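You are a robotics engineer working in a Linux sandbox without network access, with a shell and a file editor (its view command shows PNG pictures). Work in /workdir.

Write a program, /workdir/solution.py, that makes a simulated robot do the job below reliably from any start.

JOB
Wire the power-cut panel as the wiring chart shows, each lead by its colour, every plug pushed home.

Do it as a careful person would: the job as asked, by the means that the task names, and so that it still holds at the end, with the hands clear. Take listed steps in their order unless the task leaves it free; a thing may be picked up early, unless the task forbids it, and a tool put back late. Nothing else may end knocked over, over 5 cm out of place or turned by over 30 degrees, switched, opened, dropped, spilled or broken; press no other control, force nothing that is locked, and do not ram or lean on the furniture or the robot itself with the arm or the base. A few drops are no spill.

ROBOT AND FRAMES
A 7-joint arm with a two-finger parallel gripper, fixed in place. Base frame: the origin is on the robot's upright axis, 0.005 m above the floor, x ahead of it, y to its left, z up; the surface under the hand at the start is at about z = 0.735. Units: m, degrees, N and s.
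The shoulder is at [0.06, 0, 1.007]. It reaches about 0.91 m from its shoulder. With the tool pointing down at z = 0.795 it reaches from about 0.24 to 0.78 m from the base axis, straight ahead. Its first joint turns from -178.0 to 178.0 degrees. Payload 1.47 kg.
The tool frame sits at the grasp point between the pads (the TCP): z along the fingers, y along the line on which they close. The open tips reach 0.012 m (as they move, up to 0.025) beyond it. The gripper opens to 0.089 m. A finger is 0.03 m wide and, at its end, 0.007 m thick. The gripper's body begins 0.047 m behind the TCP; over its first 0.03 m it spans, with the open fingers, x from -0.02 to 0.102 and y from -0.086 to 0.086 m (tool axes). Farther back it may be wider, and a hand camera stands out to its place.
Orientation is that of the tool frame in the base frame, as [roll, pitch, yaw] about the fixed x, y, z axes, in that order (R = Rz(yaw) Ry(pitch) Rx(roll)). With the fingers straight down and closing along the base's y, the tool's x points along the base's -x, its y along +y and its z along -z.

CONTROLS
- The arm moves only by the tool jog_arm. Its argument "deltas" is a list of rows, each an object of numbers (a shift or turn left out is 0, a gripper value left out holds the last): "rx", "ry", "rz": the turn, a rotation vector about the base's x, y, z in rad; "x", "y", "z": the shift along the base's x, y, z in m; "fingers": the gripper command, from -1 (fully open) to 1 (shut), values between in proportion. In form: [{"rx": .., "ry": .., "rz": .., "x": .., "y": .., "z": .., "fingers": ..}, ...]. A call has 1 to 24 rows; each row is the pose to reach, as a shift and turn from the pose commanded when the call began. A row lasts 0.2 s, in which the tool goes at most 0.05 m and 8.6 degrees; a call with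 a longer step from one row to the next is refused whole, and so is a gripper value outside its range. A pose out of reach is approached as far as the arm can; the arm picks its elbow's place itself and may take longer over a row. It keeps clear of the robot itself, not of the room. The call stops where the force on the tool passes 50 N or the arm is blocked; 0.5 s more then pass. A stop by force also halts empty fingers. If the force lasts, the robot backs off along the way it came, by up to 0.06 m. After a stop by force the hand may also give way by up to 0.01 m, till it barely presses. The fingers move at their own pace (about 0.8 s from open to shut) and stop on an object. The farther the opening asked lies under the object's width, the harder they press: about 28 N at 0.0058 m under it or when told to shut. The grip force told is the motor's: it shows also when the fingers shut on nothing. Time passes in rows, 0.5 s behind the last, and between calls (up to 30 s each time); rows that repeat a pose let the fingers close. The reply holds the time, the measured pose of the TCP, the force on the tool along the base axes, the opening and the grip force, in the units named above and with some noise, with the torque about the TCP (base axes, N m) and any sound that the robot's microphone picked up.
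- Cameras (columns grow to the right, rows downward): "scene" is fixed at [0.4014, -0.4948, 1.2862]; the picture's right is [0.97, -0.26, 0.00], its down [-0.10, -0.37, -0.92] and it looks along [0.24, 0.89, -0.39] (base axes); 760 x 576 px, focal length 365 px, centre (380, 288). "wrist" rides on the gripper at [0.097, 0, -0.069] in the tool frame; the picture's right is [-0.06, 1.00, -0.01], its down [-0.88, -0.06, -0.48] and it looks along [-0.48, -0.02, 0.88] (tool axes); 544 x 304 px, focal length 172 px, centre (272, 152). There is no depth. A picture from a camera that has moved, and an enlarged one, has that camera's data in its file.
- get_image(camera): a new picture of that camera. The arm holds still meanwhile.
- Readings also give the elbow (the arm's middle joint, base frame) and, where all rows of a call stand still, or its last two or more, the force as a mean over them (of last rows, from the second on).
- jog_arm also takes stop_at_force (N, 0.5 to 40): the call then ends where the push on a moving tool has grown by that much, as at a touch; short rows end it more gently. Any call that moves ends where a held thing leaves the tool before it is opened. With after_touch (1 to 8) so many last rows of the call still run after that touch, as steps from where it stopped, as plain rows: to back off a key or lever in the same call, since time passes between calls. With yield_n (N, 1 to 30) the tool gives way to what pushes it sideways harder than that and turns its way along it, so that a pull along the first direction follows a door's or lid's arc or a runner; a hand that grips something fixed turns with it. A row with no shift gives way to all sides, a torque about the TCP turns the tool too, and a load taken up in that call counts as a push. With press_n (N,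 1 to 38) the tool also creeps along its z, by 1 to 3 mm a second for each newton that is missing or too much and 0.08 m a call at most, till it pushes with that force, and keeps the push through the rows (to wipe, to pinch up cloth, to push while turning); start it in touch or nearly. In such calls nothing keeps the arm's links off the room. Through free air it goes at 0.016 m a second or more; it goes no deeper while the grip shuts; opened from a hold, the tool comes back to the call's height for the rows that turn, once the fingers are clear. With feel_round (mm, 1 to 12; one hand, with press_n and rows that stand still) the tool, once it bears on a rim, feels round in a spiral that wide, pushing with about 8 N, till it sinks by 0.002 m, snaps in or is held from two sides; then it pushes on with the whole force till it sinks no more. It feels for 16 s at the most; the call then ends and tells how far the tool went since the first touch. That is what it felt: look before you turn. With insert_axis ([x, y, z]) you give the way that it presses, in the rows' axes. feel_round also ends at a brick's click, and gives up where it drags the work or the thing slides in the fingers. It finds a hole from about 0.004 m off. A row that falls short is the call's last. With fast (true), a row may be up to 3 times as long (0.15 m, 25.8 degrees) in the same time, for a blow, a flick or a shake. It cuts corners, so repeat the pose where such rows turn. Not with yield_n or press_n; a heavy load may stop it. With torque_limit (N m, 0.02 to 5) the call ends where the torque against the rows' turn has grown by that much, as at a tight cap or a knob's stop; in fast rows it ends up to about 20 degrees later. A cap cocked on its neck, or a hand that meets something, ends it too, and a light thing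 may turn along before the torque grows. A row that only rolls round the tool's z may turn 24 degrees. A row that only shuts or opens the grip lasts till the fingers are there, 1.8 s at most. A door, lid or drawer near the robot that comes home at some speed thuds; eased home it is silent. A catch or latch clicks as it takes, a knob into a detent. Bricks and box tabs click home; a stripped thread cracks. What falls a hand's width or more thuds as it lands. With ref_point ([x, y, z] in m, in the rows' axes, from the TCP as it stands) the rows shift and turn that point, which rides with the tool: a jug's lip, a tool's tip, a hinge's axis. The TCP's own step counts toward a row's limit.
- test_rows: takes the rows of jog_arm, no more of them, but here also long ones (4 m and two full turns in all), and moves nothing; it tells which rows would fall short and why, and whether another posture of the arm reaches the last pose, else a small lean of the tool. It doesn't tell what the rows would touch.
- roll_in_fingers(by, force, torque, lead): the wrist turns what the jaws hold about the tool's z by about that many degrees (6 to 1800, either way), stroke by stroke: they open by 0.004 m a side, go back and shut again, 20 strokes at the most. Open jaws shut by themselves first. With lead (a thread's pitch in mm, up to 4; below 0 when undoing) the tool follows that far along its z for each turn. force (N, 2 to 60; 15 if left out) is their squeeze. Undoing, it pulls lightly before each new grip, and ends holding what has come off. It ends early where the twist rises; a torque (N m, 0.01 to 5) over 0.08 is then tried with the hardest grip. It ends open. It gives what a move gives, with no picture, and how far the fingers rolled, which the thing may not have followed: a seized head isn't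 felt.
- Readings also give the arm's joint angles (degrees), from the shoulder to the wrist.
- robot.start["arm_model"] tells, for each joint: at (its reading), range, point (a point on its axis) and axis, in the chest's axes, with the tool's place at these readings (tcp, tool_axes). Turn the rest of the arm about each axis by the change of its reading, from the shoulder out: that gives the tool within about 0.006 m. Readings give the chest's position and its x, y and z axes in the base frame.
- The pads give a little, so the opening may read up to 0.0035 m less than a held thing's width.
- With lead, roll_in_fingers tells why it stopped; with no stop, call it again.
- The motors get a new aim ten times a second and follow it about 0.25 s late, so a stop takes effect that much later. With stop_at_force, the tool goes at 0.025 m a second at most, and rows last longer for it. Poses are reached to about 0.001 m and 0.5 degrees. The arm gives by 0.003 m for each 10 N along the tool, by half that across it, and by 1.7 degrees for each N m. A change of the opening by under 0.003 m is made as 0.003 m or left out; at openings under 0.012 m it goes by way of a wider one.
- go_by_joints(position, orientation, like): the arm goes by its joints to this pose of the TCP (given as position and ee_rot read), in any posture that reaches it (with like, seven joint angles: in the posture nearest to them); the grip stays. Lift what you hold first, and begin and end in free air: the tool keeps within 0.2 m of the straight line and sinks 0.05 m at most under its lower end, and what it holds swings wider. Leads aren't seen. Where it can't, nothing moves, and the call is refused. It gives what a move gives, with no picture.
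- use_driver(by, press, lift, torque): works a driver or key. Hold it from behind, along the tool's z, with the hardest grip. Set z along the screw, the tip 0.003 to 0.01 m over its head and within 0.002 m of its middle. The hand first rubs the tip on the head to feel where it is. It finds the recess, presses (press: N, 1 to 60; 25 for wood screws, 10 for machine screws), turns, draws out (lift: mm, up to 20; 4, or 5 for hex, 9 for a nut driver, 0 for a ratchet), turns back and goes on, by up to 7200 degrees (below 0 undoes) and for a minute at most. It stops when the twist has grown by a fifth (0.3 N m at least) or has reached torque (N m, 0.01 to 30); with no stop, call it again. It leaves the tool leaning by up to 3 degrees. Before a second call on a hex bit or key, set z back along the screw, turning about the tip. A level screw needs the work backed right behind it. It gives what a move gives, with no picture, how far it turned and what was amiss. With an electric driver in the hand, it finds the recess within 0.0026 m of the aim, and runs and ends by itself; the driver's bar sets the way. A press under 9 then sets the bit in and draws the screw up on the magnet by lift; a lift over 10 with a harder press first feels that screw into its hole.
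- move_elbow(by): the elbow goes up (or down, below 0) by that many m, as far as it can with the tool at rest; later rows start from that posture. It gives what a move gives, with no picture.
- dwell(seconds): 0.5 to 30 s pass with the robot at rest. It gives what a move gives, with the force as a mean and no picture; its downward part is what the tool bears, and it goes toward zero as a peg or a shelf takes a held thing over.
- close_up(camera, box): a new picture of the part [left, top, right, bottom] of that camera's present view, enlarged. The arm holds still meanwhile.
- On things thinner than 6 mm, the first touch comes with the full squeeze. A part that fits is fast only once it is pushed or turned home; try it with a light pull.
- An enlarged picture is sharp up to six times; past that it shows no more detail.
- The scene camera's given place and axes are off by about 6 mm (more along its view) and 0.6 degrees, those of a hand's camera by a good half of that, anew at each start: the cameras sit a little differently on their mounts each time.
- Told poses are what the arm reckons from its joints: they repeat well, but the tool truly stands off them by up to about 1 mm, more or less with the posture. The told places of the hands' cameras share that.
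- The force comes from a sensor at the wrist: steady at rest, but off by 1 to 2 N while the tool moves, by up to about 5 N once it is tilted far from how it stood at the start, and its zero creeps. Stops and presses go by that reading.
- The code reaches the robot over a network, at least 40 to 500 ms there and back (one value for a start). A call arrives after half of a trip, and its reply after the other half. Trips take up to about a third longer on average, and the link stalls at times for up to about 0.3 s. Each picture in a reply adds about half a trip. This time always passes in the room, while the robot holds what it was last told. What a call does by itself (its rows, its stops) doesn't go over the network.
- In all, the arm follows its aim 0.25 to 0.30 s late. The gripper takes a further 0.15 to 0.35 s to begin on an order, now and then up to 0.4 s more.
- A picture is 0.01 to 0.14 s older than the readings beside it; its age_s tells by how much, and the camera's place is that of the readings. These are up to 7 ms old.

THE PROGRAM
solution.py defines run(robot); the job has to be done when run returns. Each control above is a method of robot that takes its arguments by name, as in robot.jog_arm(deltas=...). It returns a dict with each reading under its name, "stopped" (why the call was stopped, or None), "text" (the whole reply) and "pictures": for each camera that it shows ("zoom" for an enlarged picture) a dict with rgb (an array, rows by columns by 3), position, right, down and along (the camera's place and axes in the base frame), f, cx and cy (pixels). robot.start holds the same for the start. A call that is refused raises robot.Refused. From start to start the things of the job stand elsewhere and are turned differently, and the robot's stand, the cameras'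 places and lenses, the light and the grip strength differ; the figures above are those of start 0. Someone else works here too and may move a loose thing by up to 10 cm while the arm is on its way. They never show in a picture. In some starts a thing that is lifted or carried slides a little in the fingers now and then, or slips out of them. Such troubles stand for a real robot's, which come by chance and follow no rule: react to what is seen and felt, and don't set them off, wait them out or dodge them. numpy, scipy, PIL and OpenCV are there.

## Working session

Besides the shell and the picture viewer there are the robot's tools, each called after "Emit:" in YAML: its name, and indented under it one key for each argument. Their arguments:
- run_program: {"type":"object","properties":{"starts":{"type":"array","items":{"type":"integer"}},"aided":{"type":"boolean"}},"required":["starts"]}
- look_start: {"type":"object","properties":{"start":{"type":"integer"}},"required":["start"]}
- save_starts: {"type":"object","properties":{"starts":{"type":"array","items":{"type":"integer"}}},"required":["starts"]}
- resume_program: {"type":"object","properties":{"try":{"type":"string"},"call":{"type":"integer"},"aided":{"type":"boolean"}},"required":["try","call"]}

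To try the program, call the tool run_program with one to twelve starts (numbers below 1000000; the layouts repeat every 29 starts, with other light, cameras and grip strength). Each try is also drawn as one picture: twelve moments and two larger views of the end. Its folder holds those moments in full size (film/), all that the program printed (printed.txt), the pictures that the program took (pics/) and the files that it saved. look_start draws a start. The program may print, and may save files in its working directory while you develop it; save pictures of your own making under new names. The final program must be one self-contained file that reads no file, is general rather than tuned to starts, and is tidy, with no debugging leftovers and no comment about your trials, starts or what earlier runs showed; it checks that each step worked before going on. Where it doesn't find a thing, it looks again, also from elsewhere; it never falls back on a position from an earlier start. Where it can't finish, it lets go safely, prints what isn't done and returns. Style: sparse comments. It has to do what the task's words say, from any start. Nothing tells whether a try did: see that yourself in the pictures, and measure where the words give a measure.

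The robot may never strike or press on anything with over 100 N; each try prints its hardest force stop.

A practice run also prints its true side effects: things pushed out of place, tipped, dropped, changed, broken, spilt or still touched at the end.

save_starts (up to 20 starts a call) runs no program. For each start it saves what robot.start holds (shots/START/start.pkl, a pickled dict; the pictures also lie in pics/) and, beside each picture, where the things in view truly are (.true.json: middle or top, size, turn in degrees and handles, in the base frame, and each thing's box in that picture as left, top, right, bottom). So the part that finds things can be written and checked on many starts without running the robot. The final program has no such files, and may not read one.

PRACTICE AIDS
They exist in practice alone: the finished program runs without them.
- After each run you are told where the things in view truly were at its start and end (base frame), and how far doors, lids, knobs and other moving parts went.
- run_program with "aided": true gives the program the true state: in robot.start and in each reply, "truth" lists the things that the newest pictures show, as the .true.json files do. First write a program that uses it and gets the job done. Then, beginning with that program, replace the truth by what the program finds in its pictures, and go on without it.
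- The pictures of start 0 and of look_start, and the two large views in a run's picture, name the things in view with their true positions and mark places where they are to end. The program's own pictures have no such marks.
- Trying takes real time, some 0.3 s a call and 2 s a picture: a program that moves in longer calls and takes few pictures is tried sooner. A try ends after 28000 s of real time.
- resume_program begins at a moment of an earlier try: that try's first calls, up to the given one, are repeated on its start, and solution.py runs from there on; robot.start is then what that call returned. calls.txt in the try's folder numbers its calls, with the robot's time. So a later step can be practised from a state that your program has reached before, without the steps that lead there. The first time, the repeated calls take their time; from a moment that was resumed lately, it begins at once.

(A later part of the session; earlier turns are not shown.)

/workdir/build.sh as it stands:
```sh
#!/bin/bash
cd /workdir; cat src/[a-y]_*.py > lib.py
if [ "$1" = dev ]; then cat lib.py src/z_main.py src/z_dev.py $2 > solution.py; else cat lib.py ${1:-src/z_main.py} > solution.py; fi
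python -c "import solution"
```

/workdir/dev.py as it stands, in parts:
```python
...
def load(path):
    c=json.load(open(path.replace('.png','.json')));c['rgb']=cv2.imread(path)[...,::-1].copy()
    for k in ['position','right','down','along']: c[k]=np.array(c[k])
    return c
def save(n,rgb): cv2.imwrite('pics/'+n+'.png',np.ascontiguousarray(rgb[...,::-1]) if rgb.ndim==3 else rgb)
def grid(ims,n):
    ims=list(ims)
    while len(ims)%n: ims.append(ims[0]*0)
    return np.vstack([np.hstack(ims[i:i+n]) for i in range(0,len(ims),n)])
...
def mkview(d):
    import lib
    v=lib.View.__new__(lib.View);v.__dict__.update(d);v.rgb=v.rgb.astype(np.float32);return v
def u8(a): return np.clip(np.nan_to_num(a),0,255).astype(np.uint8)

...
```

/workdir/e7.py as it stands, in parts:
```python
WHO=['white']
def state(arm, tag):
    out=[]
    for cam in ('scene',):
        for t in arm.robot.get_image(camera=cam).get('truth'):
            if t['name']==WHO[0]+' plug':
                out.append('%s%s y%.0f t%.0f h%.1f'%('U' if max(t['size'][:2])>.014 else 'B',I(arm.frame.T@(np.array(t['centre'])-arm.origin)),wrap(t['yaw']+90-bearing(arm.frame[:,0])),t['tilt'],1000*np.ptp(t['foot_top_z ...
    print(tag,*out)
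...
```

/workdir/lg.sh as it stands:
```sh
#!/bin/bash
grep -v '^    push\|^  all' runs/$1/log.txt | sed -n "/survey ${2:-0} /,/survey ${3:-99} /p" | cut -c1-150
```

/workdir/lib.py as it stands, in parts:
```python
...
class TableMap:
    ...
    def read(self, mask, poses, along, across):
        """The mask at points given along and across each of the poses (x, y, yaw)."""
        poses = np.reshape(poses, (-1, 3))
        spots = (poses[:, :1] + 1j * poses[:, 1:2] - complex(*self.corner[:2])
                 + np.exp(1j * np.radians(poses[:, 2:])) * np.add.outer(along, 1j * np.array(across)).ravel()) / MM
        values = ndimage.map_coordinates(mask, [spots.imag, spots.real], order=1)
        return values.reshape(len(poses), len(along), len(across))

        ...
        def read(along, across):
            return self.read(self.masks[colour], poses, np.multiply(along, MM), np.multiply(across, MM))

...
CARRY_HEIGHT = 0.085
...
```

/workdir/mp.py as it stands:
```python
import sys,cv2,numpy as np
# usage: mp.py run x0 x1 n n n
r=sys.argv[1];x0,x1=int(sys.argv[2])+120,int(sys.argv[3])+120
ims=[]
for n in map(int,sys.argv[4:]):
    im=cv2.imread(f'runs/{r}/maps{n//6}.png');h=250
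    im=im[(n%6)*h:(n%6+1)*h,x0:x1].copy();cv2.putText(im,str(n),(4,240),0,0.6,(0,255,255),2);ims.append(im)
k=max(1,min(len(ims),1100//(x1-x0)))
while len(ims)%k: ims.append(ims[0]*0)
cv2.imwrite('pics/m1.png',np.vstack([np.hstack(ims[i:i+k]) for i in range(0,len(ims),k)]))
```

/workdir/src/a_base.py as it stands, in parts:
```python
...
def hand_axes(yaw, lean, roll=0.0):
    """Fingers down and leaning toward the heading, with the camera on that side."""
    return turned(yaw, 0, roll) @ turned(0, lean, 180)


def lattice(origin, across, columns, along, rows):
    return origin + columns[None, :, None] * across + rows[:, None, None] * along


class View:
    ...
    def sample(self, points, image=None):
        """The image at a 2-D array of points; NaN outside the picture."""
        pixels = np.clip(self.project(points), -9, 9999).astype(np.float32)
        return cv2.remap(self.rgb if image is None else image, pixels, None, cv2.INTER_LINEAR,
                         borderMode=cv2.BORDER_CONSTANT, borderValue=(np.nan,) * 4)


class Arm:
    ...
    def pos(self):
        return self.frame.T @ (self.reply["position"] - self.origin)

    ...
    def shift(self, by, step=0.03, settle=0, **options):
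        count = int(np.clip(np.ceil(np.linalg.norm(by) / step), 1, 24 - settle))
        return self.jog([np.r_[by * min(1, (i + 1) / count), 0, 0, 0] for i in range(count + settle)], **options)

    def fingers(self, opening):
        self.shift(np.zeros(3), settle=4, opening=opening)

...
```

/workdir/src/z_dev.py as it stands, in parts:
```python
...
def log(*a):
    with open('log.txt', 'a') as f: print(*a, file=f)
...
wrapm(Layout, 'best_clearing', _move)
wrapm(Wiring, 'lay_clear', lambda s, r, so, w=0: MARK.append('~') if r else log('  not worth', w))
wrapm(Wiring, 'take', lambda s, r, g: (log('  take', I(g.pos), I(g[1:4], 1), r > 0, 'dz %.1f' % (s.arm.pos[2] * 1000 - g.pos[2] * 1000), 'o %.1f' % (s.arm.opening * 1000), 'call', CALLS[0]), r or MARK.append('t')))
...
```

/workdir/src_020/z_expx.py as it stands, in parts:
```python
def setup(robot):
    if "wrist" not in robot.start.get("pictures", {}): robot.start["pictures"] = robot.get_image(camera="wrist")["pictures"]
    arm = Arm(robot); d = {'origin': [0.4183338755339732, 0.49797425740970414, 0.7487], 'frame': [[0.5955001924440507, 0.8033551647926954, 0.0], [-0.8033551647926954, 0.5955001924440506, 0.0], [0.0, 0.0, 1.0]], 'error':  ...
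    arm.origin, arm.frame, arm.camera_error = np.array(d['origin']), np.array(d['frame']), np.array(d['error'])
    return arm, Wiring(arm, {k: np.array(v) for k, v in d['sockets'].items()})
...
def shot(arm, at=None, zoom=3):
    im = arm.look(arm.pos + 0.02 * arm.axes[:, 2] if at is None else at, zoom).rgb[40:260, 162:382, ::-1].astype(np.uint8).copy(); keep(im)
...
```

```bash
cd /workdir && ./build.sh dev && grep -n "def topple\|def descend\|UPSET\|holds(\|close_on\|take_anew" solution.py | cut -c1-120 && python -m pyflakes lib.py 2>&1 | head -5; sed -n '/def wire/,/def lay_clear/p' src/f_job.py
```

```text
653:UPSET = {"white": 1.0, "yellow": 0.4}
873:        return self.tangle_cost(socket, path, colour, done) + upsets * UPSET.get(colour, 0)
1005:    def descend(self, grip):
1098:    def topple(self, socket):
python3.13: No module named pyflakes
    def wire(self, socket):
        """One try at putting a plug in its socket, or at laying it where that can be done."""
        arm, layout, kind = self.arm, self.layout, SOCKETS[socket][0]
        plug = layout.loose[socket]
        close = self.look_closer(plug.pos)
        seen = [p for p in layout.loose_plugs(close, plug.colour) if np.linalg.norm(p.pos - plug.pos) < 0.025]
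        if not seen:
            if not plug.score or self.attempts[socket]:
                self.lay_clear(socket)
            return
        plug = layout.loose[socket] = seen[0]
        obstacles, crowded = layout.obstacles(socket), close.crowded(plug)
        height, roll = 4 * MM if crowded else 1.3 * MM, (0, 0, 9, -9)[self.misgrips[socket] % 4]
        free_grip = layout.plug_grip(plug, socket, np.vstack([obstacles, layout.arches()]), height, roll)
        grip = free_grip or layout.plug_grip(plug, socket, obstacles, height, roll)
        if grip is None:
            self.lay_clear(socket)
            return
        repeats = sum(np.linalg.norm(grip.pos - pos) < 8 * MM for pos in self.tried[socket])
        trouble = 1.5 * (free_grip is None) + 2 * repeats + 4 * max(close.covered(plug), layout.pinned(socket))
        if trouble > 0.5 and self.lay_clear(socket, trouble - 0.5 * max(0, self.attempts[socket] - 2)):
            return
        self.tried[socket].append(grip.pos)
        width = self.take(grip)
        # A grip that is too wide has a cord in it, or holds the plug tilted, which a round tip doesn't mind.
        leeway = 2 * MM if kind is BARREL and not crowded else 1.2 * MM if self.misgrips[socket] else 0.75 * MM
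        if -0.7 * MM < width - kind.width < leeway:
            self.plug_in(socket, (plug.pos + kind.height / 2 * Z - arm.pos) @ arm.axes * [1, 0, 1], grip.lean)
            return
        self.let_go()
        if width > kind.width:
            self.misgrips[socket] += 1
        elif kind is not BARREL and width > kind.height - MM:
            self.topple(socket)

    def lay_clear(self, socket, worth=np.inf):
```

Emit:
run_program:
  starts: [51,48,49,50,42,32,29,30,31,33,34,36]
  aided: false

```text
start 51: the program ran to its end; ended at 940 s after 494 calls; force stops 0; side effects: none; picture: runs/030_start51/film.png
truly, at the start (base frame, m): red lead middle [0.482, 0.175, 0.747]; red plug middle [0.355, 0.41, 0.751], turned 26.0 degrees; red plug middle [0.614, -0.057, 0.75], turned -150.0 degrees; black lead middle [0.344, 0.403, 0.747]; black plug middle [0.248, 0.533, 0.75], turned 37.0 degrees; black plug middle [0.441, 0.274, 0.75], turned -146.0 degrees; yellow lead middle [0.283, 0.363, 0.747]; yellow plug middle [0.212, 0.497, 0.751], turned 37.0 degrees; yellow plug middle [0.383, 0.253, 0.751], turned -121.0 degrees; blue lead middle [0.353, 0.188, 0.747]; blue plug middle [0.187, 0.435, 0.751], turned 20.0 degrees; blue plug middle [0.554, -0.011, 0.751], turned -165.0 degrees; white lead middle [0.565, 0.049, 0.75]; white plug middle [0.455, 0.125, 0.75], turned 65.0 degrees; white plug middle [0.657, -0.052, 0.75], turned -142.0 degrees; green lead middle [0.62, 0.04, 0.748]
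truly, at the end (base frame, m): red lead middle [0.27, 0.36, 0.758]; red plug middle [0.248, 0.565, 0.778], turned -50.0 degrees; red plug middle [0.46, 0.307, 0.779], turned -51.0 degrees; black lead middle [0.381, 0.269, 0.766]; black plug middle [0.412, 0.365, 0.778], turned -51.0 degrees; black plug middle [0.486, 0.274, 0.778], turned -50.0 degrees; yellow lead middle [0.24, 0.444, 0.765]; yellow plug middle [0.28, 0.527, 0.778], turned -50.0 degrees; yellow plug middle [0.332, 0.465, 0.778], turned -50.0 degrees; blue lead middle [0.423, 0.155, 0.756]; blue plug middle [0.386, 0.4, 0.778], turned -50.0 degrees; blue plug middle [0.661, 0.066, 0.778], turned -50.0 degrees; white lead middle [0.532, 0.111, 0.772]; white plug middle [0.542, 0.208, 0.778], turned -51.0 degrees; white plug middle [0.623, 0.108, 0.779], turned -51.0 degrees; green lead middle [0.612, 0.033, 0.755]
All leads are wired as the chart shows, and every plug is home.
blaL~ greL~ whiR~ whiR~ 1 2 3 4 5 6 7 redR~ 8 9 10 11

start 48: the program ran to its end; ended at 762 s after 402 calls; force stops 0; side effects: none; picture: runs/030_start48/film.png
truly, at the start (base frame, m): red lead middle [0.423, 0.223, 0.745]; red plug middle [0.233, 0.379, 0.747], turned 76.0 degrees; red plug middle [0.584, 0.021, 0.747], turned -130.0 degrees; black lead middle [0.454, 0.291, 0.745]; black plug middle [0.38, 0.435, 0.748], turned 27.0 degrees; black plug middle [0.537, 0.153, 0.747], turned -155.0 degrees; yellow lead middle [0.374, 0.411, 0.744]; yellow plug middle [0.265, 0.509, 0.748], turned 71.0 degrees; yellow plug middle [0.495, 0.328, 0.748], turned -124.0 degrees; blue lead middle [0.578, 0.071, 0.745]; blue plug middle [0.336, 0.278, 0.748], turned 49.0 degrees; blue plug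 middle [0.82, -0.136, 0.748], turned -131.0 degrees; white lead middle [0.752, 0.022, 0.747]; white plug middle [0.644, 0.078, 0.746], turned 75.0 degrees; white plug middle [0.82, -0.085, 0.748], turned -137.0 degrees; green lead middle [0.737, 0.067, 0.745]
truly, at the end (base frame, m): red lead middle [0.351, 0.328, 0.756]; red plug middle [0.315, 0.528, 0.775], turned -45.0 degrees; red plug middle [0.548, 0.289, 0.775], turned -46.0 degrees; black lead middle [0.476, 0.243, 0.759]; black plug middle [0.496, 0.343, 0.775], turned -46.0 degrees; black plug middle [0.578, 0.258, 0.775], turned -46.0 degrees; yellow lead middle [0.322, 0.406, 0.758]; yellow plug middle [0.351, 0.494, 0.775], turned -46.0 degrees; yellow plug middle [0.407, 0.436, 0.775], turned -46.0 degrees; blue lead middle [0.528, 0.132, 0.752]; blue plug middle [0.467, 0.375, 0.775], turned -45.0 degrees; blue plug middle [0.769, 0.066, 0.775], turned -46.0 degrees; white lead middle [0.634, 0.103, 0.763]; white plug middle [0.638, 0.197, 0.775], turned -46.0 degrees; white plug middle [0.728, 0.104, 0.776], turned -45.0 degrees; green lead middle [0.72, 0.026, 0.753]
All leads are wired as the chart shows, and every plug is home.
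1 greL~ 2 3 4 5 6 7 8 9 10 11

start 49: the program ran to its end; ended at 934 s after 471 calls; force stops 0; side effects: none; picture: runs/030_start49/film.png
truly, at the start (base frame, m): red lead middle [0.58, 0.206, 0.752]; red plug middle [0.402, 0.393, 0.755], turned 60.0 degrees; red plug middle [0.739, 0.01, 0.755], turned -147.0 degrees; black lead middle [0.394, 0.352, 0.752]; black plug middle [0.296, 0.475, 0.755], turned 26.0 degrees; black plug middle [0.52, 0.256, 0.755], turned -118.0 degrees; yellow lead middle [0.341, 0.359, 0.752]; yellow plug middle [0.228, 0.461, 0.756], turned 52.0 degrees; yellow plug middle [0.454, 0.255, 0.756], turned -129.0 degrees; blue lead middle [0.479, 0.16, 0.752]; blue plug middle [0.268, 0.398, 0.756], turned 45.0 degrees; blue plug middle [0.686, -0.082, 0.756], turned -140.0 degrees; white lead middle [0.718, -0.01, 0.752]; white plug middle [0.618, 0.083, 0.754], turned 47.0 degrees; white plug middle [0.819, -0.103, 0.755], turned -133.0 degrees; green lead middle [0.69, 0.016, 0.755]
truly, at the end (base frame, m): red lead middle [0.354, 0.336, 0.761]; red plug middle [0.336, 0.54, 0.783], turned -52.0 degrees; red plug middle [0.542, 0.277, 0.783], turned -52.0 degrees; black lead middle [0.46, 0.252, 0.773]; black plug middle [0.497, 0.336, 0.783], turned -52.0 degrees; black plug middle [0.569, 0.244, 0.783], turned -53.0 degrees; yellow lead middle [0.33, 0.415, 0.77]; yellow plug middle [0.369, 0.502, 0.783], turned -52.0 degrees; yellow plug middle [0.419, 0.438, 0.784], turned -51.0 degrees; blue lead middle [0.506, 0.125, 0.761]; blue plug middle [0.472, 0.372, 0.783], turned -52.0 degrees; blue plug middle [0.738, 0.031, 0.783], turned -52.0 degrees; white lead middle [0.61, 0.079, 0.774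]; white plug middle [0.622, 0.175, 0.783], turned -51.0 degrees; white plug middle [0.702, 0.074, 0.783], turned -52.0 degrees; green lead middle [0.688, -0.007, 0.761]
All leads are wired as the chart shows, and every plug is home.
whiR~ 1 2 3 4 5 6 redR~ redR~ redR~ 7 8 9 10 11

start 50: the program ran to its end; ended at 1199 s after 574 calls; force stops 0; side effects: none; picture: runs/030_start50/film.png
truly, at the start (base frame, m): red lead middle [0.561, 0.118, 0.744]; red plug middle [0.378, 0.31, 0.745], turned -24.0 degrees; red plug middle [0.712, -0.101, 0.745], turned 133.0 degrees; black lead middle [0.459, 0.312, 0.742]; black plug middle [0.34, 0.412, 0.745], turned 40.0 degrees; black plug middle [0.604, 0.251, 0.745], turned -119.0 degrees; yellow lead middle [0.381, 0.345, 0.742]; yellow plug middle [0.263, 0.441, 0.746], turned 56.0 degrees; yellow plug middle [0.49, 0.237, 0.746], turned -136.0 degrees; blue lead middle [0.559, 0.098, 0.742]; blue plug middle [0.341, 0.312, 0.746], turned 68.0 degrees; blue plug middle [0.772, -0.114, 0.747], turned -148.0 degrees; white lead middle [0.795, -0.054, 0.742]; white plug middle [0.705, 0.041, 0.744], turned 30.0 degrees; white plug middle [0.882, -0.154, 0.745], turned -123.0 degrees; green lead middle [0.766, 0.057, 0.743]
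truly, at the end (base frame, m): red lead middle [0.431, 0.308, 0.757]; red plug middle [0.366, 0.516, 0.773], turned -174.0 degrees; red plug middle [0.588, 0.267, 0.773], turned 126.0 degrees; black lead middle [0.504, 0.243, 0.761]; black plug middle [0.537, 0.322, 0.773], turned -49.0 degrees; black plug middle [0.616, 0.235, 0.774], turned -85.0 degrees; yellow lead middle [0.368, 0.392, 0.758]; yellow plug middle [0.4, 0.48, 0.773], turned -48.0 degrees; yellow plug middle [0.454, 0.42, 0.773], turned -47.0 degrees; blue lead middle [0.57, 0.109, 0.752]; blue plug middle [0.511, 0.356, 0.773], turned -48.0 degrees; blue plug middle [0.797, 0.033, 0.774], turned -49.0 degrees; white lead middle [0.674, 0.074, 0.763]; white plug middle [0.674, 0.171, 0.774], turned -49.0 degrees; white plug middle [0.76, 0.074, 0.774], turned -48.0 degrees; green lead middle [0.745, 0.006, 0.749]
All leads are wired as the chart shows, and every plug is home.
1 2 blaR~ 3 blaL~ blaL~ redL~ 4 redRsp 5 6 blaR~ 7 8 bluL~ bluL~ 9 10 11

start 42: the program ran to its end; ended at 1811 s after 820 calls; force stops 0; side effects: none; picture: runs/030_start42/film.png
truly, at the start (base frame, m): red lead middle [0.483, 0.188, 0.751]; red plug middle [0.273, 0.326, 0.754], turned 78.0 degrees; red plug middle [0.585, -0.035, 0.754], turned -174.0 degrees; black lead middle [0.494, 0.244, 0.751]; black plug middle [0.435, 0.389, 0.754], turned 14.0 degrees; black plug middle [0.601, 0.131, 0.754], turned -131.0 degrees; yellow lead middle [0.396, 0.29, 0.753]; yellow plug middle [0.316, 0.419, 0.755], turned 38.0 degrees; yellow plug middle [0.46, 0.151, 0.755], turned -148.0 degrees; blue lead middle [0.575, -0.042, 0.751]; blue plug middle [0.386, 0.2, 0.755], turned 26.0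 degrees; blue plug middle [0.735, -0.274, 0.755], turned 167.0 degrees; white lead middle [0.747, -0.162, 0.757]; white plug middle [0.657, -0.061, 0.757], turned 42.0 degrees; white plug middle [0.814, -0.259, 0.754], turned -83.0 degrees; green lead middle [0.727, -0.119, 0.752]
truly, at the end (base frame, m): red lead middle [0.414, 0.231, 0.76]; red plug middle [0.403, 0.441, 0.782], turned -56.0 degrees; red plug middle [0.589, 0.163, 0.782], turned -55.0 degrees; black lead middle [0.511, 0.132, 0.764]; black plug middle [0.548, 0.226, 0.782], turned -56.0 degrees; black plug middle [0.614, 0.128, 0.782], turned -56.0 degrees; yellow lead middle [0.384, 0.322, 0.769]; yellow plug middle [0.433, 0.401, 0.782], turned -56.0 degrees; yellow plug middle [0.478, 0.333, 0.782], turned -56.0 degrees; blue lead middle [0.539, 0.033, 0.761]; blue plug middle [0.526, 0.263, 0.782], turned -56.0 degrees; blue plug middle [0.767, -0.095, 0.782], turned -58.0 degrees; white lead middle [0.661, -0.037, 0.781]; white plug middle [0.662, 0.057, 0.782], turned -56.0 degrees; white plug middle [0.734, -0.051, 0.783], turned 125.0 degrees; green lead middle [0.722, -0.128, 0.758]
All leads are wired as the chart shows, and every plug is home.
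1 2 blaL~ 3 blaL~ 4 yelRt~ 5 6 whiL whiL~ 7 whiLr whiLr whiLr whiLr whiLr 8 whiLr whiLt~ whiLr 9 whiLr whiRt~ whiRt~ whiRt~ whiRt~ whiRt~ whiL~ 10 whiL~ 11

start 32: the program ran to its end; ended at 1051 s after 482 calls; force stops 0; side effects: none; picture: runs/030_start32/film.png
truly, at the start (base frame, m): red lead middle [0.533, 0.129, 0.751]; red plug middle [0.385, 0.351, 0.755], turned 32.0 degrees; red plug middle [0.676, -0.092, 0.755], turned -129.0 degrees; black lead middle [0.487, 0.274, 0.751]; black plug middle [0.396, 0.405, 0.755], turned 22.0 degrees; black plug middle [0.578, 0.152, 0.755], turned -176.0 degrees; yellow lead middle [0.416, 0.318, 0.751]; yellow plug middle [0.328, 0.443, 0.755], turned 35.0 degrees; yellow plug middle [0.504, 0.192, 0.755], turned -144.0 degrees; blue lead middle [0.503, 0.097, 0.751]; blue plug middle [0.317, 0.334, 0.755], turned 50.0 degrees; blue plug middle [0.686, -0.147, 0.755], turned -128.0 degrees; white lead middle [0.786, -0.067, 0.753]; white plug middle [0.725, 0.054, 0.754], turned 29.0 degrees; white plug middle [0.859, -0.181, 0.755], turned -137.0 degrees; green lead middle [0.785, -0.057, 0.753]
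truly, at the end (base frame, m): red lead middle [0.444, 0.282, 0.765]; red plug middle [0.405, 0.49, 0.783], turned -159.0 degrees; red plug middle [0.605, 0.223, 0.783], turned -54.0 degrees; black lead middle [0.525, 0.189, 0.766]; black plug middle [0.559, 0.282, 0.783], turned -53.0 degrees; black plug middle [0.63, 0.188, 0.782], turned -54.0 degrees; yellow lead middle [0.396, 0.365, 0.768]; yellow plug middle [0.437, 0.452, 0.783], turned -54.0 degrees; yellow plug middle [0.485, 0.386, 0.782], turned -52.0 degrees; blue lead middle [0.568, 0.065, 0.76]; blue plug middle [0.536, 0.318, 0.783], turned -53.0 degrees; blue plug middle [0.794, -0.028, 0.783], turned -54.0 degrees; white lead middle [0.668, 0.023, 0.775]; white plug middle [0.682, 0.119, 0.783], turned -53.0 degrees; white plug middle [0.759, 0.016, 0.783], turned -54.0 degrees; green lead middle [0.756, -0.057, 0.759]
All leads are wired as the chart shows, and every plug is home.
whiL~ 1 2 3 4 5 blaLt redL~ 6 blaL blaL 7 8 9 10 blaL~ 11

start 29: the program ran to its end; ended at 1065 s after 545 calls; force stops 0; side effects: none; picture: runs/030_start29/film.png
truly, at the start (base frame, m): red lead middle [0.22, 0.38, 0.737]; red plug middle [0.02, 0.503, 0.741], turned 79.0 degrees; red plug middle [0.413, 0.236, 0.741], turned -96.0 degrees; black lead middle [0.228, 0.505, 0.738]; black plug middle [0.121, 0.615, 0.741], turned 24.0 degrees; black plug middle [0.376, 0.454, 0.741], turned -101.0 degrees; yellow lead middle [0.149, 0.528, 0.738]; yellow plug middle [0.011, 0.586, 0.741], turned 75.0 degrees; yellow plug middle [0.272, 0.442, 0.741], turned -113.0 degrees; blue lead middle [0.44, 0.307, 0.738]; blue plug middle [0.156, 0.449, 0.742], turned 63.0 degrees; blue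 plug middle [0.682, 0.119, 0.741], turned -157.0 degrees; white lead middle [0.527, 0.295, 0.739]; white plug middle [0.416, 0.345, 0.74], turned 39.0 degrees; white plug middle [0.655, 0.258, 0.742], turned -107.0 degrees; green lead middle [0.617, 0.277, 0.739]
truly, at the end (base frame, m): red lead middle [0.162, 0.469, 0.748]; red plug middle [0.079, 0.656, 0.769], turned -32.0 degrees; red plug middle [0.361, 0.478, 0.769], turned -32.0 degrees; black lead middle [0.304, 0.414, 0.753]; black plug middle [0.297, 0.517, 0.769], turned -32.0 degrees; black plug middle [0.398, 0.455, 0.769], turned -32.0 degrees; yellow lead middle [0.111, 0.538, 0.756]; yellow plug middle [0.122, 0.631, 0.769], turned -32.0 degrees; yellow plug middle [0.19, 0.588, 0.769], turned -32.0 degrees; blue lead middle [0.386, 0.317, 0.747]; blue plug middle [0.263, 0.542, 0.769], turned -31.0 degrees; blue plug middle [0.629, 0.313, 0.769], turned -32.0 degrees; white lead middle [0.492, 0.32, 0.758]; white plug middle [0.47, 0.409, 0.769], turned -33.0 degrees; white plug middle [0.58, 0.341, 0.769], turned -32.0 degrees; green lead middle [0.602, 0.266, 0.746]
All leads are wired as the chart shows, and every plug is home.
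whiR~ 1 blaR~ 2 greL~ 3 yelRt~ yelRt~ yelRt~ 4 5 6 yelRt~ 7 8 9 10 yelR~ 11

start 30: the program ran to its end; ended at 1071 s after 554 calls; force stops 1, the hardest at 381 N; side effects: none; picture: runs/030_start30/film.png
truly, at the start (base frame, m): red lead middle [0.485, 0.016, 0.749]; red plug middle [0.349, 0.245, 0.752], turned 34.0 degrees; red plug middle [0.618, -0.213, 0.752], turned -143.0 degrees; black lead middle [0.427, 0.183, 0.749]; black plug middle [0.322, 0.304, 0.752], turned 49.0 degrees; black plug middle [0.526, 0.055, 0.752], turned -140.0 degrees; yellow lead middle [0.43, 0.233, 0.749]; yellow plug middle [0.393, 0.376, 0.752], turned 19.0 degrees; yellow plug middle [0.527, 0.134, 0.752], turned -110.0 degrees; blue lead middle [0.537, -0.073, 0.749]; blue plug middle [0.36, 0.19, 0.752], turned 36.0 degrees; blue plug middle [0.72, -0.333, 0.752], turned -145.0 degrees; white lead middle [0.671, -0.177, 0.749]; white plug middle [0.589, -0.077, 0.751], turned 70.0 degrees; white plug middle [0.729, -0.301, 0.752], turned -157.0 degrees; green lead middle [0.719, -0.173, 0.75]
truly, at the end (base frame, m): red lead middle [0.401, 0.184, 0.759]; red plug middle [0.398, 0.394, 0.78], turned -58.0 degrees; red plug middle [0.575, 0.111, 0.78], turned -58.0 degrees; black lead middle [0.507, 0.07, 0.766]; black plug middle [0.536, 0.175, 0.78], turned -58.0 degrees; black plug middle [0.599, 0.075, 0.78], turned -58.0 degrees; yellow lead middle [0.374, 0.303, 0.792]; yellow plug middle [0.426, 0.353, 0.78], turned -58.0 degrees; yellow plug middle [0.469, 0.284, 0.78], turned -60.0 degrees; blue lead middle [0.527, -0.043, 0.757]; blue plug middle [0.515, 0.212, 0.78], turned -58.0 degrees; blue plug middle [0.744,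 -0.154, 0.78], turned -58.0 degrees; white lead middle [0.623, -0.093, 0.771]; white plug middle [0.644, 0.002, 0.78], turned -58.0 degrees; white plug middle [0.713, -0.108, 0.78], turned -57.0 degrees; green lead middle [0.699, -0.185, 0.755]
All leads are wired as the chart shows, and every plug is home.
1 greL~ 2 3 4 5 blaLt~ blaLt~ blaL~ 6 redL 7 redLp 8 9 redL~ 10 redL~ 11

start 31: the program ran to its end; ended at 1035 s after 499 calls; force stops 0; side effects: none; picture: runs/030_start31/film.png
truly, at the start (base frame, m): red lead middle [0.419, 0.216, 0.738]; red plug middle [0.207, 0.36, 0.742], turned 77.0 degrees; red plug middle [0.599, 0.022, 0.742], turned -137.0 degrees; black lead middle [0.402, 0.339, 0.738]; black plug middle [0.285, 0.451, 0.742], turned 46.0 degrees; black plug middle [0.519, 0.227, 0.742], turned -134.0 degrees; yellow lead middle [0.373, 0.393, 0.74]; yellow plug middle [0.288, 0.505, 0.742], turned 76.0 degrees; yellow plug middle [0.428, 0.251, 0.742], turned -154.0 degrees; blue lead middle [0.556, 0.02, 0.738]; blue plug middle [0.338, 0.243, 0.742], turned 35.0 degrees; blue plug middle [0.797, -0.147, 0.742], turned -90.0 degrees; white lead middle [0.612, 0.017, 0.739]; white plug middle [0.522, 0.118, 0.741], turned 49.0 degrees; white plug middle [0.691, -0.094, 0.742], turned -137.0 degrees; green lead middle [0.679, 0.015, 0.74]
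truly, at the end (base frame, m): red lead middle [0.312, 0.327, 0.748]; red plug middle [0.288, 0.526, 0.77], turned -49.0 degrees; red plug middle [0.507, 0.275, 0.769], turned -49.0 degrees; black lead middle [0.425, 0.255, 0.755]; black plug middle [0.458, 0.332, 0.769], turned -50.0 degrees; black plug middle [0.536, 0.242, 0.77], turned 15.0 degrees; yellow lead middle [0.281, 0.413, 0.755]; yellow plug middle [0.322, 0.49, 0.77], turned -49.0 degrees; yellow plug middle [0.375, 0.429, 0.77], turned -49.0 degrees; blue lead middle [0.48, 0.117, 0.748]; blue plug middle [0.431, 0.364, 0.77], turned -47.0 degrees; blue plug middle [0.717, 0.041, 0.77], turned -49.0 degrees; white lead middle [0.582, 0.085, 0.76]; white plug middle [0.592, 0.177, 0.769], turned -49.0 degrees; white plug middle [0.678, 0.081, 0.77], turned -48.0 degrees; green lead middle [0.678, 0.001, 0.746]
All leads are wired as the chart shows, and every plug is home.
1 yelL~ blaR~ 2 3 4 5 yelRt yelRt~ yelR~ 6 7 blaR~ 8 9 10 11

start 33: the program ran to its end; ended at 760 s after 402 calls; force stops 0; side effects: none; picture: runs/030_start33/film.png
truly, at the start (base frame, m): red lead middle [0.279, 0.352, 0.739]; red plug middle [0.059, 0.503, 0.743], turned 56.0 degrees; red plug middle [0.5, 0.202, 0.743], turned -124.0 degrees; black lead middle [0.289, 0.399, 0.739]; black plug middle [0.15, 0.47, 0.743], turned 73.0 degrees; black plug middle [0.399, 0.284, 0.743], turned -143.0 degrees; yellow lead middle [0.197, 0.48, 0.74]; yellow plug middle [0.082, 0.576, 0.743], turned 33.0 degrees; yellow plug middle [0.338, 0.424, 0.743], turned -111.0 degrees; blue lead middle [0.367, 0.234, 0.739]; blue plug middle [0.105, 0.39, 0.743], turned 61.0 degrees; blue plug middle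 [0.621, 0.109, 0.743], turned -74.0 degrees; white lead middle [0.596, 0.193, 0.741]; white plug middle [0.517, 0.298, 0.742], turned 32.0 degrees; white plug middle [0.707, 0.122, 0.743], turned -117.0 degrees; green lead middle [0.58, 0.214, 0.741]
truly, at the end (base frame, m): red lead middle [0.183, 0.422, 0.75]; red plug middle [0.11, 0.611, 0.771], turned -35.0 degrees; red plug middle [0.383, 0.418, 0.771], turned -36.0 degrees; black lead middle [0.323, 0.358, 0.755]; black plug middle [0.322, 0.462, 0.772], turned -35.0 degrees; black plug middle [0.418, 0.393, 0.771], turned -35.0 degrees; yellow lead middle [0.14, 0.489, 0.759]; yellow plug middle [0.152, 0.584, 0.771], turned -35.0 degrees; yellow plug middle [0.218, 0.537, 0.771], turned -35.0 degrees; blue lead middle [0.392, 0.26, 0.749]; blue plug middle [0.288, 0.488, 0.771], turned -35.0 degrees; blue plug middle [0.641, 0.239, 0.77], turned -35.0 degrees; white lead middle [0.507, 0.247, 0.762]; white plug middle [0.489, 0.344, 0.771], turned -35.0 degrees; white plug middle [0.594, 0.269, 0.771], turned -35.0 degrees; green lead middle [0.587, 0.212, 0.747]
All leads are wired as the chart shows, and every plug is home.
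1 2 3 4 5 6 7 blaL~ 8 9 10 11

start 34: the program ran to its end; ended at 931 s after 482 calls; force stops 0; side effects: none; picture: runs/030_start34/film.png
truly, at the start (base frame, m): red lead middle [0.422, 0.235, 0.748]; red plug middle [0.257, 0.445, 0.75], turned 37.0 degrees; red plug middle [0.598, 0.034, 0.753], turned -136.0 degrees; black lead middle [0.43, 0.36, 0.747]; black plug middle [0.357, 0.488, 0.75], turned 41.0 degrees; black plug middle [0.486, 0.215, 0.75], turned -167.0 degrees; yellow lead middle [0.326, 0.427, 0.747]; yellow plug middle [0.238, 0.541, 0.751], turned 25.0 degrees; yellow plug middle [0.395, 0.295, 0.751], turned -157.0 degrees; blue lead middle [0.507, 0.105, 0.747]; blue plug middle [0.287, 0.335, 0.751], turned 44.0 degrees; blue plug middle [0.727, -0.125, 0.751], turned -136.0 degrees; white lead middle [0.601, 0.043, 0.747]; white plug middle [0.532, 0.157, 0.749], turned 25.0 degrees; white plug middle [0.706, -0.037, 0.75], turned -114.0 degrees; green lead middle [0.694, 0.038, 0.748]
truly, at the end (base frame, m): red lead middle [0.337, 0.355, 0.757]; red plug middle [0.318, 0.557, 0.778], turned -51.0 degrees; red plug middle [0.53, 0.298, 0.778], turned -51.0 degrees; black lead middle [0.457, 0.256, 0.762]; black plug middle [0.482, 0.357, 0.779], turned -51.0 degrees; black plug middle [0.556, 0.265, 0.778], turned -51.0 degrees; yellow lead middle [0.328, 0.424, 0.764]; yellow plug middle [0.351, 0.519, 0.778], turned -51.0 degrees; yellow plug middle [0.402, 0.456, 0.779], turned -50.0 degrees; blue lead middle [0.5, 0.139, 0.756]; blue plug middle [0.456, 0.391, 0.778], turned -50.0 degrees; blue plug middle [0.731, 0.057, 0.778], turned -51.0 degrees; white lead middle [0.598, 0.106, 0.769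]; white plug middle [0.612, 0.199, 0.779], turned -51.0 degrees; white plug middle [0.694, 0.099, 0.778], turned -51.0 degrees; green lead middle [0.688, 0.021, 0.755]
All leads are wired as the chart shows, and every plug is home.
greL~ 1 2 yelRt~ 3 4 yelR~ 5 6 redR redR~ 7 8 9 10 11

start 36: the program ran to its end; ended at 956 s after 406 calls; force stops 0; side effects: none; picture: runs/030_start36/film.png
truly, at the start (base frame, m): red lead middle [0.378, 0.387, 0.736]; red plug middle [0.161, 0.518, 0.739], turned 63.0 degrees; red plug middle [0.573, 0.243, 0.739], turned -96.0 degrees; black lead middle [0.242, 0.513, 0.736]; black plug middle [0.141, 0.626, 0.739], turned 22.0 degrees; black plug middle [0.39, 0.471, 0.739], turned -92.0 degrees; yellow lead middle [0.167, 0.443, 0.736]; yellow plug middle [0.041, 0.531, 0.74], turned 55.0 degrees; yellow plug middle [0.294, 0.357, 0.74], turned -124.0 degrees; blue lead middle [0.391, 0.312, 0.736]; blue plug middle [0.104, 0.442, 0.74], turned 79.0 degrees; blue plug middle [0.666, 0.152, 0.74], turned -120.0 degrees; white lead middle [0.642, 0.208, 0.736]; white plug middle [0.559, 0.307, 0.738], turned 28.0 degrees; white plug middle [0.76, 0.159, 0.739], turned -110.0 degrees; green lead middle [0.629, 0.304, 0.737]
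truly, at the end (base frame, m): red lead middle [0.205, 0.473, 0.746]; red plug middle [0.119, 0.661, 0.767], turned -32.0 degrees; red plug middle [0.399, 0.48, 0.767], turned -32.0 degrees; black lead middle [0.342, 0.418, 0.751]; black plug middle [0.337, 0.521, 0.768], turned -33.0 degrees; black plug middle [0.436, 0.457, 0.767], turned -32.0 degrees; yellow lead middle [0.146, 0.545, 0.755]; yellow plug middle [0.161, 0.636, 0.767], turned -33.0 degrees; yellow plug middle [0.23, 0.592, 0.768], turned -32.0 degrees; blue lead middle [0.421, 0.32, 0.746]; blue plug middle [0.301, 0.546, 0.767], turned -33.0 degrees; blue plug middle [0.666, 0.313, 0.767], turned -33.0 degrees; white lead middle [0.529, 0.316, 0.758]; white plug middle [0.508, 0.411, 0.767], turned -32.0 degrees; white plug middle [0.617, 0.342, 0.767], turned -33.0 degrees; green lead middle [0.63, 0.264, 0.745]
All leads are wired as the chart shows, and every plug is home.
greL~ 1 2 3 4 5 6 7 8 9 10 11
```

```bash
cd /workdir && cp -r src src_030; ./lg.sh 030_start30 6 19 | cut -c1-135
```

```text
--- survey 6 call 212 blaL:3.4 bluL:0.3 yelL redL:1.3 bluR redR
wire blaL black12(97,-129,189;0.00) pinned 1.0
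      refused go_by_joints it found no way there; nothing moved
  clear 2.2 link 14 to [337 -126 26] -32 plug [206 -82 0]
      ! row 15: touch5 [237 -126 29] [-0.4 -0.9  0.9]
  take [237 -126 26] [3 0 0] False dz 3.5 o 12.7 call 220
--- survey 7 call 231 blaL:3.4 bluL:0.3 yelL redL:1.3 bluR redR
wire blaL black12(99,-129,192;0.00) pinned 1.0
      refused go_by_joints it found no way there; nothing moved
  clear 2.7 link 16 to [357 -126 26] 0 plug [198 -129 0]
      ! row 15: touch5 [258 -126 29] [-0.1 -0.5  1.8]
  take [257 -126 26] [0 0 0] False dz 3.4 o 12.7 call 239
--- survey 8 call 250 blaL:3.4 bluL:0.3 yelL redL:1.3 bluR redR
wire blaL black12(97,-129,196;0.00) pinned 1.0
      refused go_by_joints it found no way there; nothing moved
  clear 2.8 link 18 to [372 -124 26] 0 plug [196 -128 0]
      ! row 16: touch5 [273 -125 28] [ 0.2 -0.7  1.4]
  take [272 -125 26] [0 0 0] True dz 2.7 o 2.9 call 259
--- survey 9 call 274 blaL:0.5 bluL:0.4 yelL redL:1.3 bluR redR
wire yelL yellow15(-18,-33,126;0.58) 
  take [-15 -39 31] [126 8 0] True dz 0.4 o 15.1 call 280
  press home 15 N lean 8.6
--- survey 10 call 304 blaL:0.5 bluL:0.4 redL:1.2 bluR redR
wire redL red12(95,-135,166;0.00) 
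      refused go_by_joints it found no way there; nothing moved
  take [113 -138 31] [184 8 0] True dz 1.3 o 12.0 call 311
      ! row 1: the force on the tool passed its limit at 381 N (the readings are from a [112 -137 35] [ 0.8 -1.3  6.6]
--- survey 11 call 323 redR:1.2 redL:0.3 blaL bluL:1.0 bluR
wire redR red12(616,-152,2;0.77) pinned 0.0
  take [609 -152 31] [0 8 0] True dz 0.7 o 12.0 call 329
  press home 12 N lean 8.5
--- survey 12 call 351 redL:1.2 blaL bluL:1.7 bluR
wire redL red12(79,-129,170;0.00) 
      refused go_by_joints it found no way there; nothing moved
  take [95 -134 31] [176 8 0] True dz -0.0 o 12.0 call 358
      ! row 5: touch8 [16 -64 83] [ 3.6  0.2 -1.1]
      ! row 3: touch6 [20 -77 82] [ 2.8  0.7 -0.7]
  put_down
--- survey 13 call 373 blaL bluL redL:1.2 bluR
wire blaL black12(200,-117,159;0.80) 
  take [204 -120 28] [159 8 0] True dz 0.1 o 12.0 call 379
  press home 10 N lean 8.3
--- survey 14 call 401 bluL redL:1.2 bluR
wire bluL blue15(154,-156,184;0.79) 
      refused go_by_joints it found no way there; nothing moved
  take [159 -154 31] [185 8 0] True dz 0.6 o 14.8 call 408
  press home 15 N lean 8.2
--- survey 15 call 432 redL:1.2 bluR
wire redL red12(35,-77,119;0.80) 
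  clear 1.0 link 8 to [51 -162 26] 166 plug [-22 -131 0]
  take [77 -147 26] [131 0 0] True dz 0.5 o 3.1 call 440
--- survey 16 call 455 redL:1.2 bluR
wire bluR blue15(756,-130,4;0.85) 
  take [750 -130 28] [2 8 0] True dz 0.7 o 15.1 call 461
  press home 16 N lean 8.1
--- survey 17 call 486 redL:1.2
wire redL red12(36,-92,90;0.65) 
  covered
  clear 0.7 link 6 to [16 -168 26] 158 plug [-23 -123 0]
      refused go_by_joints it found no way there; nothing moved
  take [42 -153 26] [123 0 0] True dz 0.3 o 3.6 call 495
--- survey 18 call 510 redL
wire redL red12(-37,-141,150;0.81) 
  take [-33 -145 31] [149 8 0] True dz 0.1 o 12.0 call 516
  press home 15 N lean 7.8
  inspect redL -1.0
  inspect yelL -1.0
  inspect yelR -0.8
  inspect bluL -1.0
  inspect blaL -1.0
  inspect redR -1.0
  inspect blaR -1.0
  inspect whiL -1.0
  inspect greL -0.5
  inspect whiR -1.0
  inspect bluR -1.2
```

```bash
cd /workdir && for r in 42 29 31 34 32; do echo == $r; grep -v '^  all\|^    push' runs/030_start$r/log.txt | awk '/^--- survey/{n=$3} /^wire/{w=$2" "$3} /  !/{b=$0} /^  take.*False/{print n,w,$0,b; b=""}' | sed 's/  */ /g' | cut -c1-170; done
```

```text
== 42
6 yelR yellow15(256,-140,14;0.62) take [256 -140 27] [14 0 0] False dz 10.6 o 21.1 call 212 ! row 15: touch5 [256 -138 38] [-0.3 -0.5 5.4]
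19 whiL white12(572,-113,190;0.69) take [614 -107 26] [8 0 0] False dz 3.6 o 12.8 call 520 ! row 15: touch5 [615 -106 29] [-0.6 -0.9 0.8]
23 whiR white12(814,-70,-26;0.84) take [705 -88 26] [25 0 0] False dz 3.2 o 12.8 call 614 ! row 16: touch5 [706 -87 29] [-0.3 -0.9 1.1]
24 whiR white12(814,-70,-26;0.84) take [687 -96 26] [21 0 0] False dz 3.3 o 12.8 call 633 ! row 16: touch5 [686 -97 29] [-0.1 -0.3 1.4]
25 whiR white12(814,-70,-26;0.84) take [672 -102 28] [21 14 0] False dz 1.8 o 0.0 call 653 
26 whiR white12(814,-70,-26;0.84) take [737 -73 28] [24 14 0] False dz 3.2 o 12.8 call 672 ! row 16: touch5 [737 -72 32] [-0.5 -0.5 1.3]
27 whiR white12(814,-70,-26;0.85) take [705 -88 26] [24 0 0] False dz 3.4 o 12.8 call 691 ! row 15: touch5 [705 -87 29] [-0.1 -0.2 0.8]
== 29
6 yelR yellow15(253,-99,44;0.65) take [125 -139 26] [167 0 0] False dz 3.7 o 12.8 call 206 ! row 16: touch5 [126 -138 29] [ 0.1 -0.9 0.9]
7 yelR yellow15(254,-98,45;0.64) take [223 -125 26] [31 0 0] False dz 3.4 o 13.1 call 224 ! row 16: touch5 [223 -125 29] [ 0.1 -0.4 1. ]
8 yelR yellow15(254,-98,45;0.67) take [208 -132 28] [22 14 0] False dz 3.3 o 13.1 call 242 ! row 15: touch5 [209 -131 32] [ 0.4 -0.2 2.2]
12 yelR yellow15(253,-98,40;0.64) take [126 -140 26] [165 0 0] False dz 3.2 o 12.8 call 349 ! row 15: touch5 [125 -139 29] [ 0.4 -0.4 1.2]
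== 31
7 yelR yellow15(276,-94,5;0.00) take [257 -95 31] [18 8 0] False dz 3.9 o 22.5 call 236 ! row 16: touch5 [257 -93 35] [0.4 2.4 3. ]
8 yelR yellow15(275,-85,35;0.00) take [142 -130 26] [1 0 0] False dz 3.2 o 13.2 call 254 ! row 15: touch5 [143 -130 29] [-0.2 -0.4 2.1]
== 34
3 yelR yellow15(263,-128,28;0.71) take [217 -150 26] [30 0 0] False dz 3.1 o 13.2 call 129 ! row 15: touch5 [217 -149 29] [-0.8 -0. 1.1]
== 32
6 blaL black12(139,-103,163;0.65) take [145 -104 31] [156 8 0] False dz 7.0 o 19.2 call 216 ! row 15: touch5 [145 -104 38] [-0.5 -0.7 2.7]
```

```bash
cd /workdir && cat > cl.py <<'EOF'
# usage: cl.py run:n ... -> close look with the grip drawn
from t18 import *
import re
ims=[]
for a in sys.argv[1:]:
    r,n=a.split(':');n=int(n)
    d=pickle.load(open(f'runs/{r}/data.pkl','rb'))
    txt=open(f'runs/{r}/log.txt').read().split('--- survey %d '%n)[1].split('--- survey')[0]
    _,spot,v=[c for c in d['close'] if c[0]==n][-1];v=dev.mkview(v)
    m=re.search(r'take \[(.*?)\] \[(.*?)\]',txt)
    c=spot*[1,1,0]+.004*Z;k=2500
    im=dev.u8(v.sample(lattice(c,X,np.arange(-110,110)/k,-Y,np.arange(-110,110)/k))).copy()
    if m:
        p=np.array(m[1].split(),float)/1000;A=hand_axes(*np.array(m[2].split(),float));o=.013 if re.search(r'link [1-9]',txt) and 'not worth' not in txt else .021
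        for s in (-1,1):
            q=np.array([p+A@[x,s*(o/2+y),.025] for x,y in((-.015,0),(.015,0),(.015,.007),(-.015,.007))])-c
            cv2.polylines(im,[(q[:,:2]*[k,-k]+110).astype(np.int32)],True,(255,0,255),1)
    cv2.putText(im,a[9:],(2,12),0,.45,(255,255,0));ims.append(im)
dev.save('m1',dev.grid(ims,min(5,len(ims))))
EOF
python cl.py 030_start30:{10,12,6,7} 030_start42:{19,23,25} 030_start29:{6,7} 030_start34:3; sed -n 305,314p runs/030_start30/calls.txt
```

```text
305 599.1 s jog_arm
306 602.8 s jog_arm
307 605.0 s jog_arm
308 606.0 s jog_arm
309 608.4 s jog_arm
310 611.8 s jog_arm
311 616.5 s jog_arm
312 619.6 s go_by_joints
313 619.8 s close_up
314 622.4 s go_by_joints
```

View /workdir/pics/m1.png

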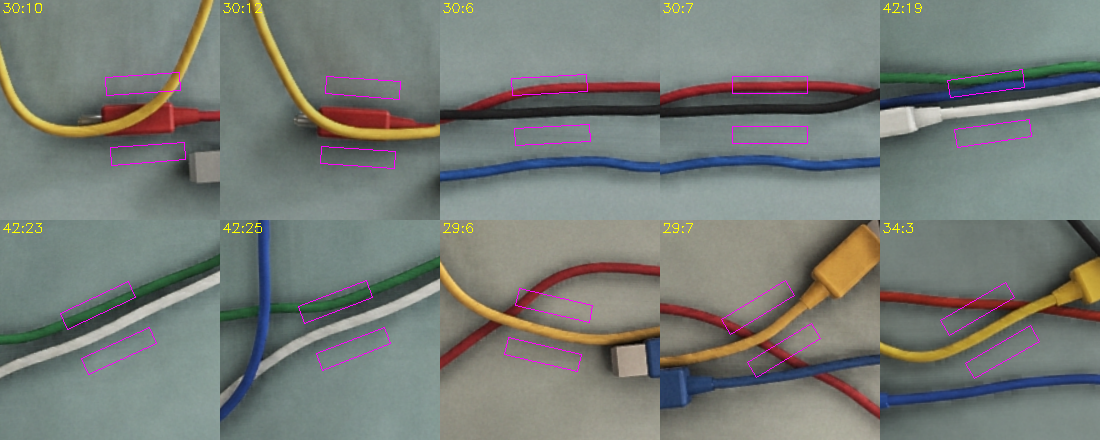

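```bash
cd /workdir && cat >> e_state.py <<'EOF'
def tell(arm,tag):
    r=arm.reply; print(tag,arm.pos*1000,arm.force,'o %.1f g %.0f'%(r['opening']*1000,r['grip_force']),r['stopped'] or '',*[l for l in r['text'].split('\n') if l.startswith('heard')])
EOF
(cat e_state.py; cat <<'EOF'
def _run(robot):
    arm, job = setup(robot); WHO[0]='red'
    tell(arm,'down'); shot(arm,None,4); state(arm,'')
    arm.fingers(0); tell(arm,'shut')
    arm.shift((CARRY_HEIGHT - arm.pos[2]) * Z, step=0.01, stop_at_force=8); tell(arm,'lift'); shot(arm,None,4); state(arm,'')
EOF
) > e7.py; python mkexp.py 030_start30 e7.py && ./build.sh dev src/z_expx.py; python mp.py 030_start30 -80 280 10 11 12; ls runs/030_start30 | tr '\n' ' '
```

```text
calls.txt data.pkl film film.png log.txt maps0.png maps1.png maps2.png maps3.png pics printed.txt solution.py 
```

Emit:
resume_program:
  try: "030_start30"
  call: 306
  aided: true

```text
start 30: the program ran to its end; ended at 606 s after 7 calls; force stops 0; side effects: pc red a is still touched; pc yellow lead is still touched; picture: runs/031_start30/film.png
truly, at the start (base frame, m): red lead middle [0.485, 0.016, 0.749]; red plug middle [0.349, 0.245, 0.752], turned 34.0 degrees; red plug middle [0.618, -0.213, 0.752], turned -143.0 degrees; black lead middle [0.427, 0.183, 0.749]; black plug middle [0.322, 0.304, 0.752], turned 49.0 degrees; black plug middle [0.526, 0.055, 0.752], turned -140.0 degrees; yellow lead middle [0.43, 0.233, 0.749]; yellow plug middle [0.393, 0.376, 0.752], turned 19.0 degrees; yellow plug middle [0.527, 0.134, 0.752], turned -110.0 degrees; blue lead middle [0.537, -0.073, 0.749]; blue plug middle [0.36, 0.19, 0.752], turned 36.0 degrees; blue plug middle [0.72, -0.333, 0.752], turned -145.0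 degrees; white lead middle [0.671, -0.177, 0.749]; white plug middle [0.589, -0.077, 0.751], turned 70.0 degrees; white plug middle [0.729, -0.301, 0.752], turned -157.0 degrees; green lead middle [0.719, -0.173, 0.75]
truly, at the end (base frame, m): red lead middle [0.48, 0.022, 0.757]; red plug middle [0.348, 0.241, 0.803], turned 38.0 degrees; red plug middle [0.611, -0.208, 0.752], turned -147.0 degrees; black lead middle [0.492, 0.047, 0.761]; black plug middle [0.423, 0.161, 0.754], turned 9.0 degrees; black plug middle [0.599, 0.075, 0.78], turned -58.0 degrees; yellow lead middle [0.377, 0.278, 0.793]; yellow plug middle [0.426, 0.353, 0.78], turned -58.0 degrees; yellow plug middle [0.469, 0.284, 0.78], turned -58.0 degrees; blue lead middle [0.536, -0.073, 0.748]; blue plug middle [0.359, 0.191, 0.752], turned 36.0 degrees; blue plug middle [0.72, -0.333, 0.752], turned -145.0 degrees; white lead middle [0.623, -0.093, 0.771]; white plug middle [0.644, 0.002, 0.78], turned -58.0 degrees; white plug middle [0.713, -0.108, 0.78], turned -57.0 degrees; green lead middle [0.699, -0.185, 0.755]
down [ 112.4 -136.9   32. ] [0.1 2.1 2.5] o 19.5 g 2 
 B[105 -142 6] y-175 t90 h12.0 B[633 -150 6] y4 t90 h12.0
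shut [ 112.2 -137.1   34.3] [0.2 2.1 2.2] o 12.5 g 29 stopped in row 5: the held thing left the tool; the commanded pose is now the measured one
lift [ 112.3 -136.4   83.3] [ 0.1 -0.3  0. ] o 12.7 g 28 
 B[103 -138 57] y-174 t90 h15.0 B[623 -154 6] y1 t90 h12.0
```

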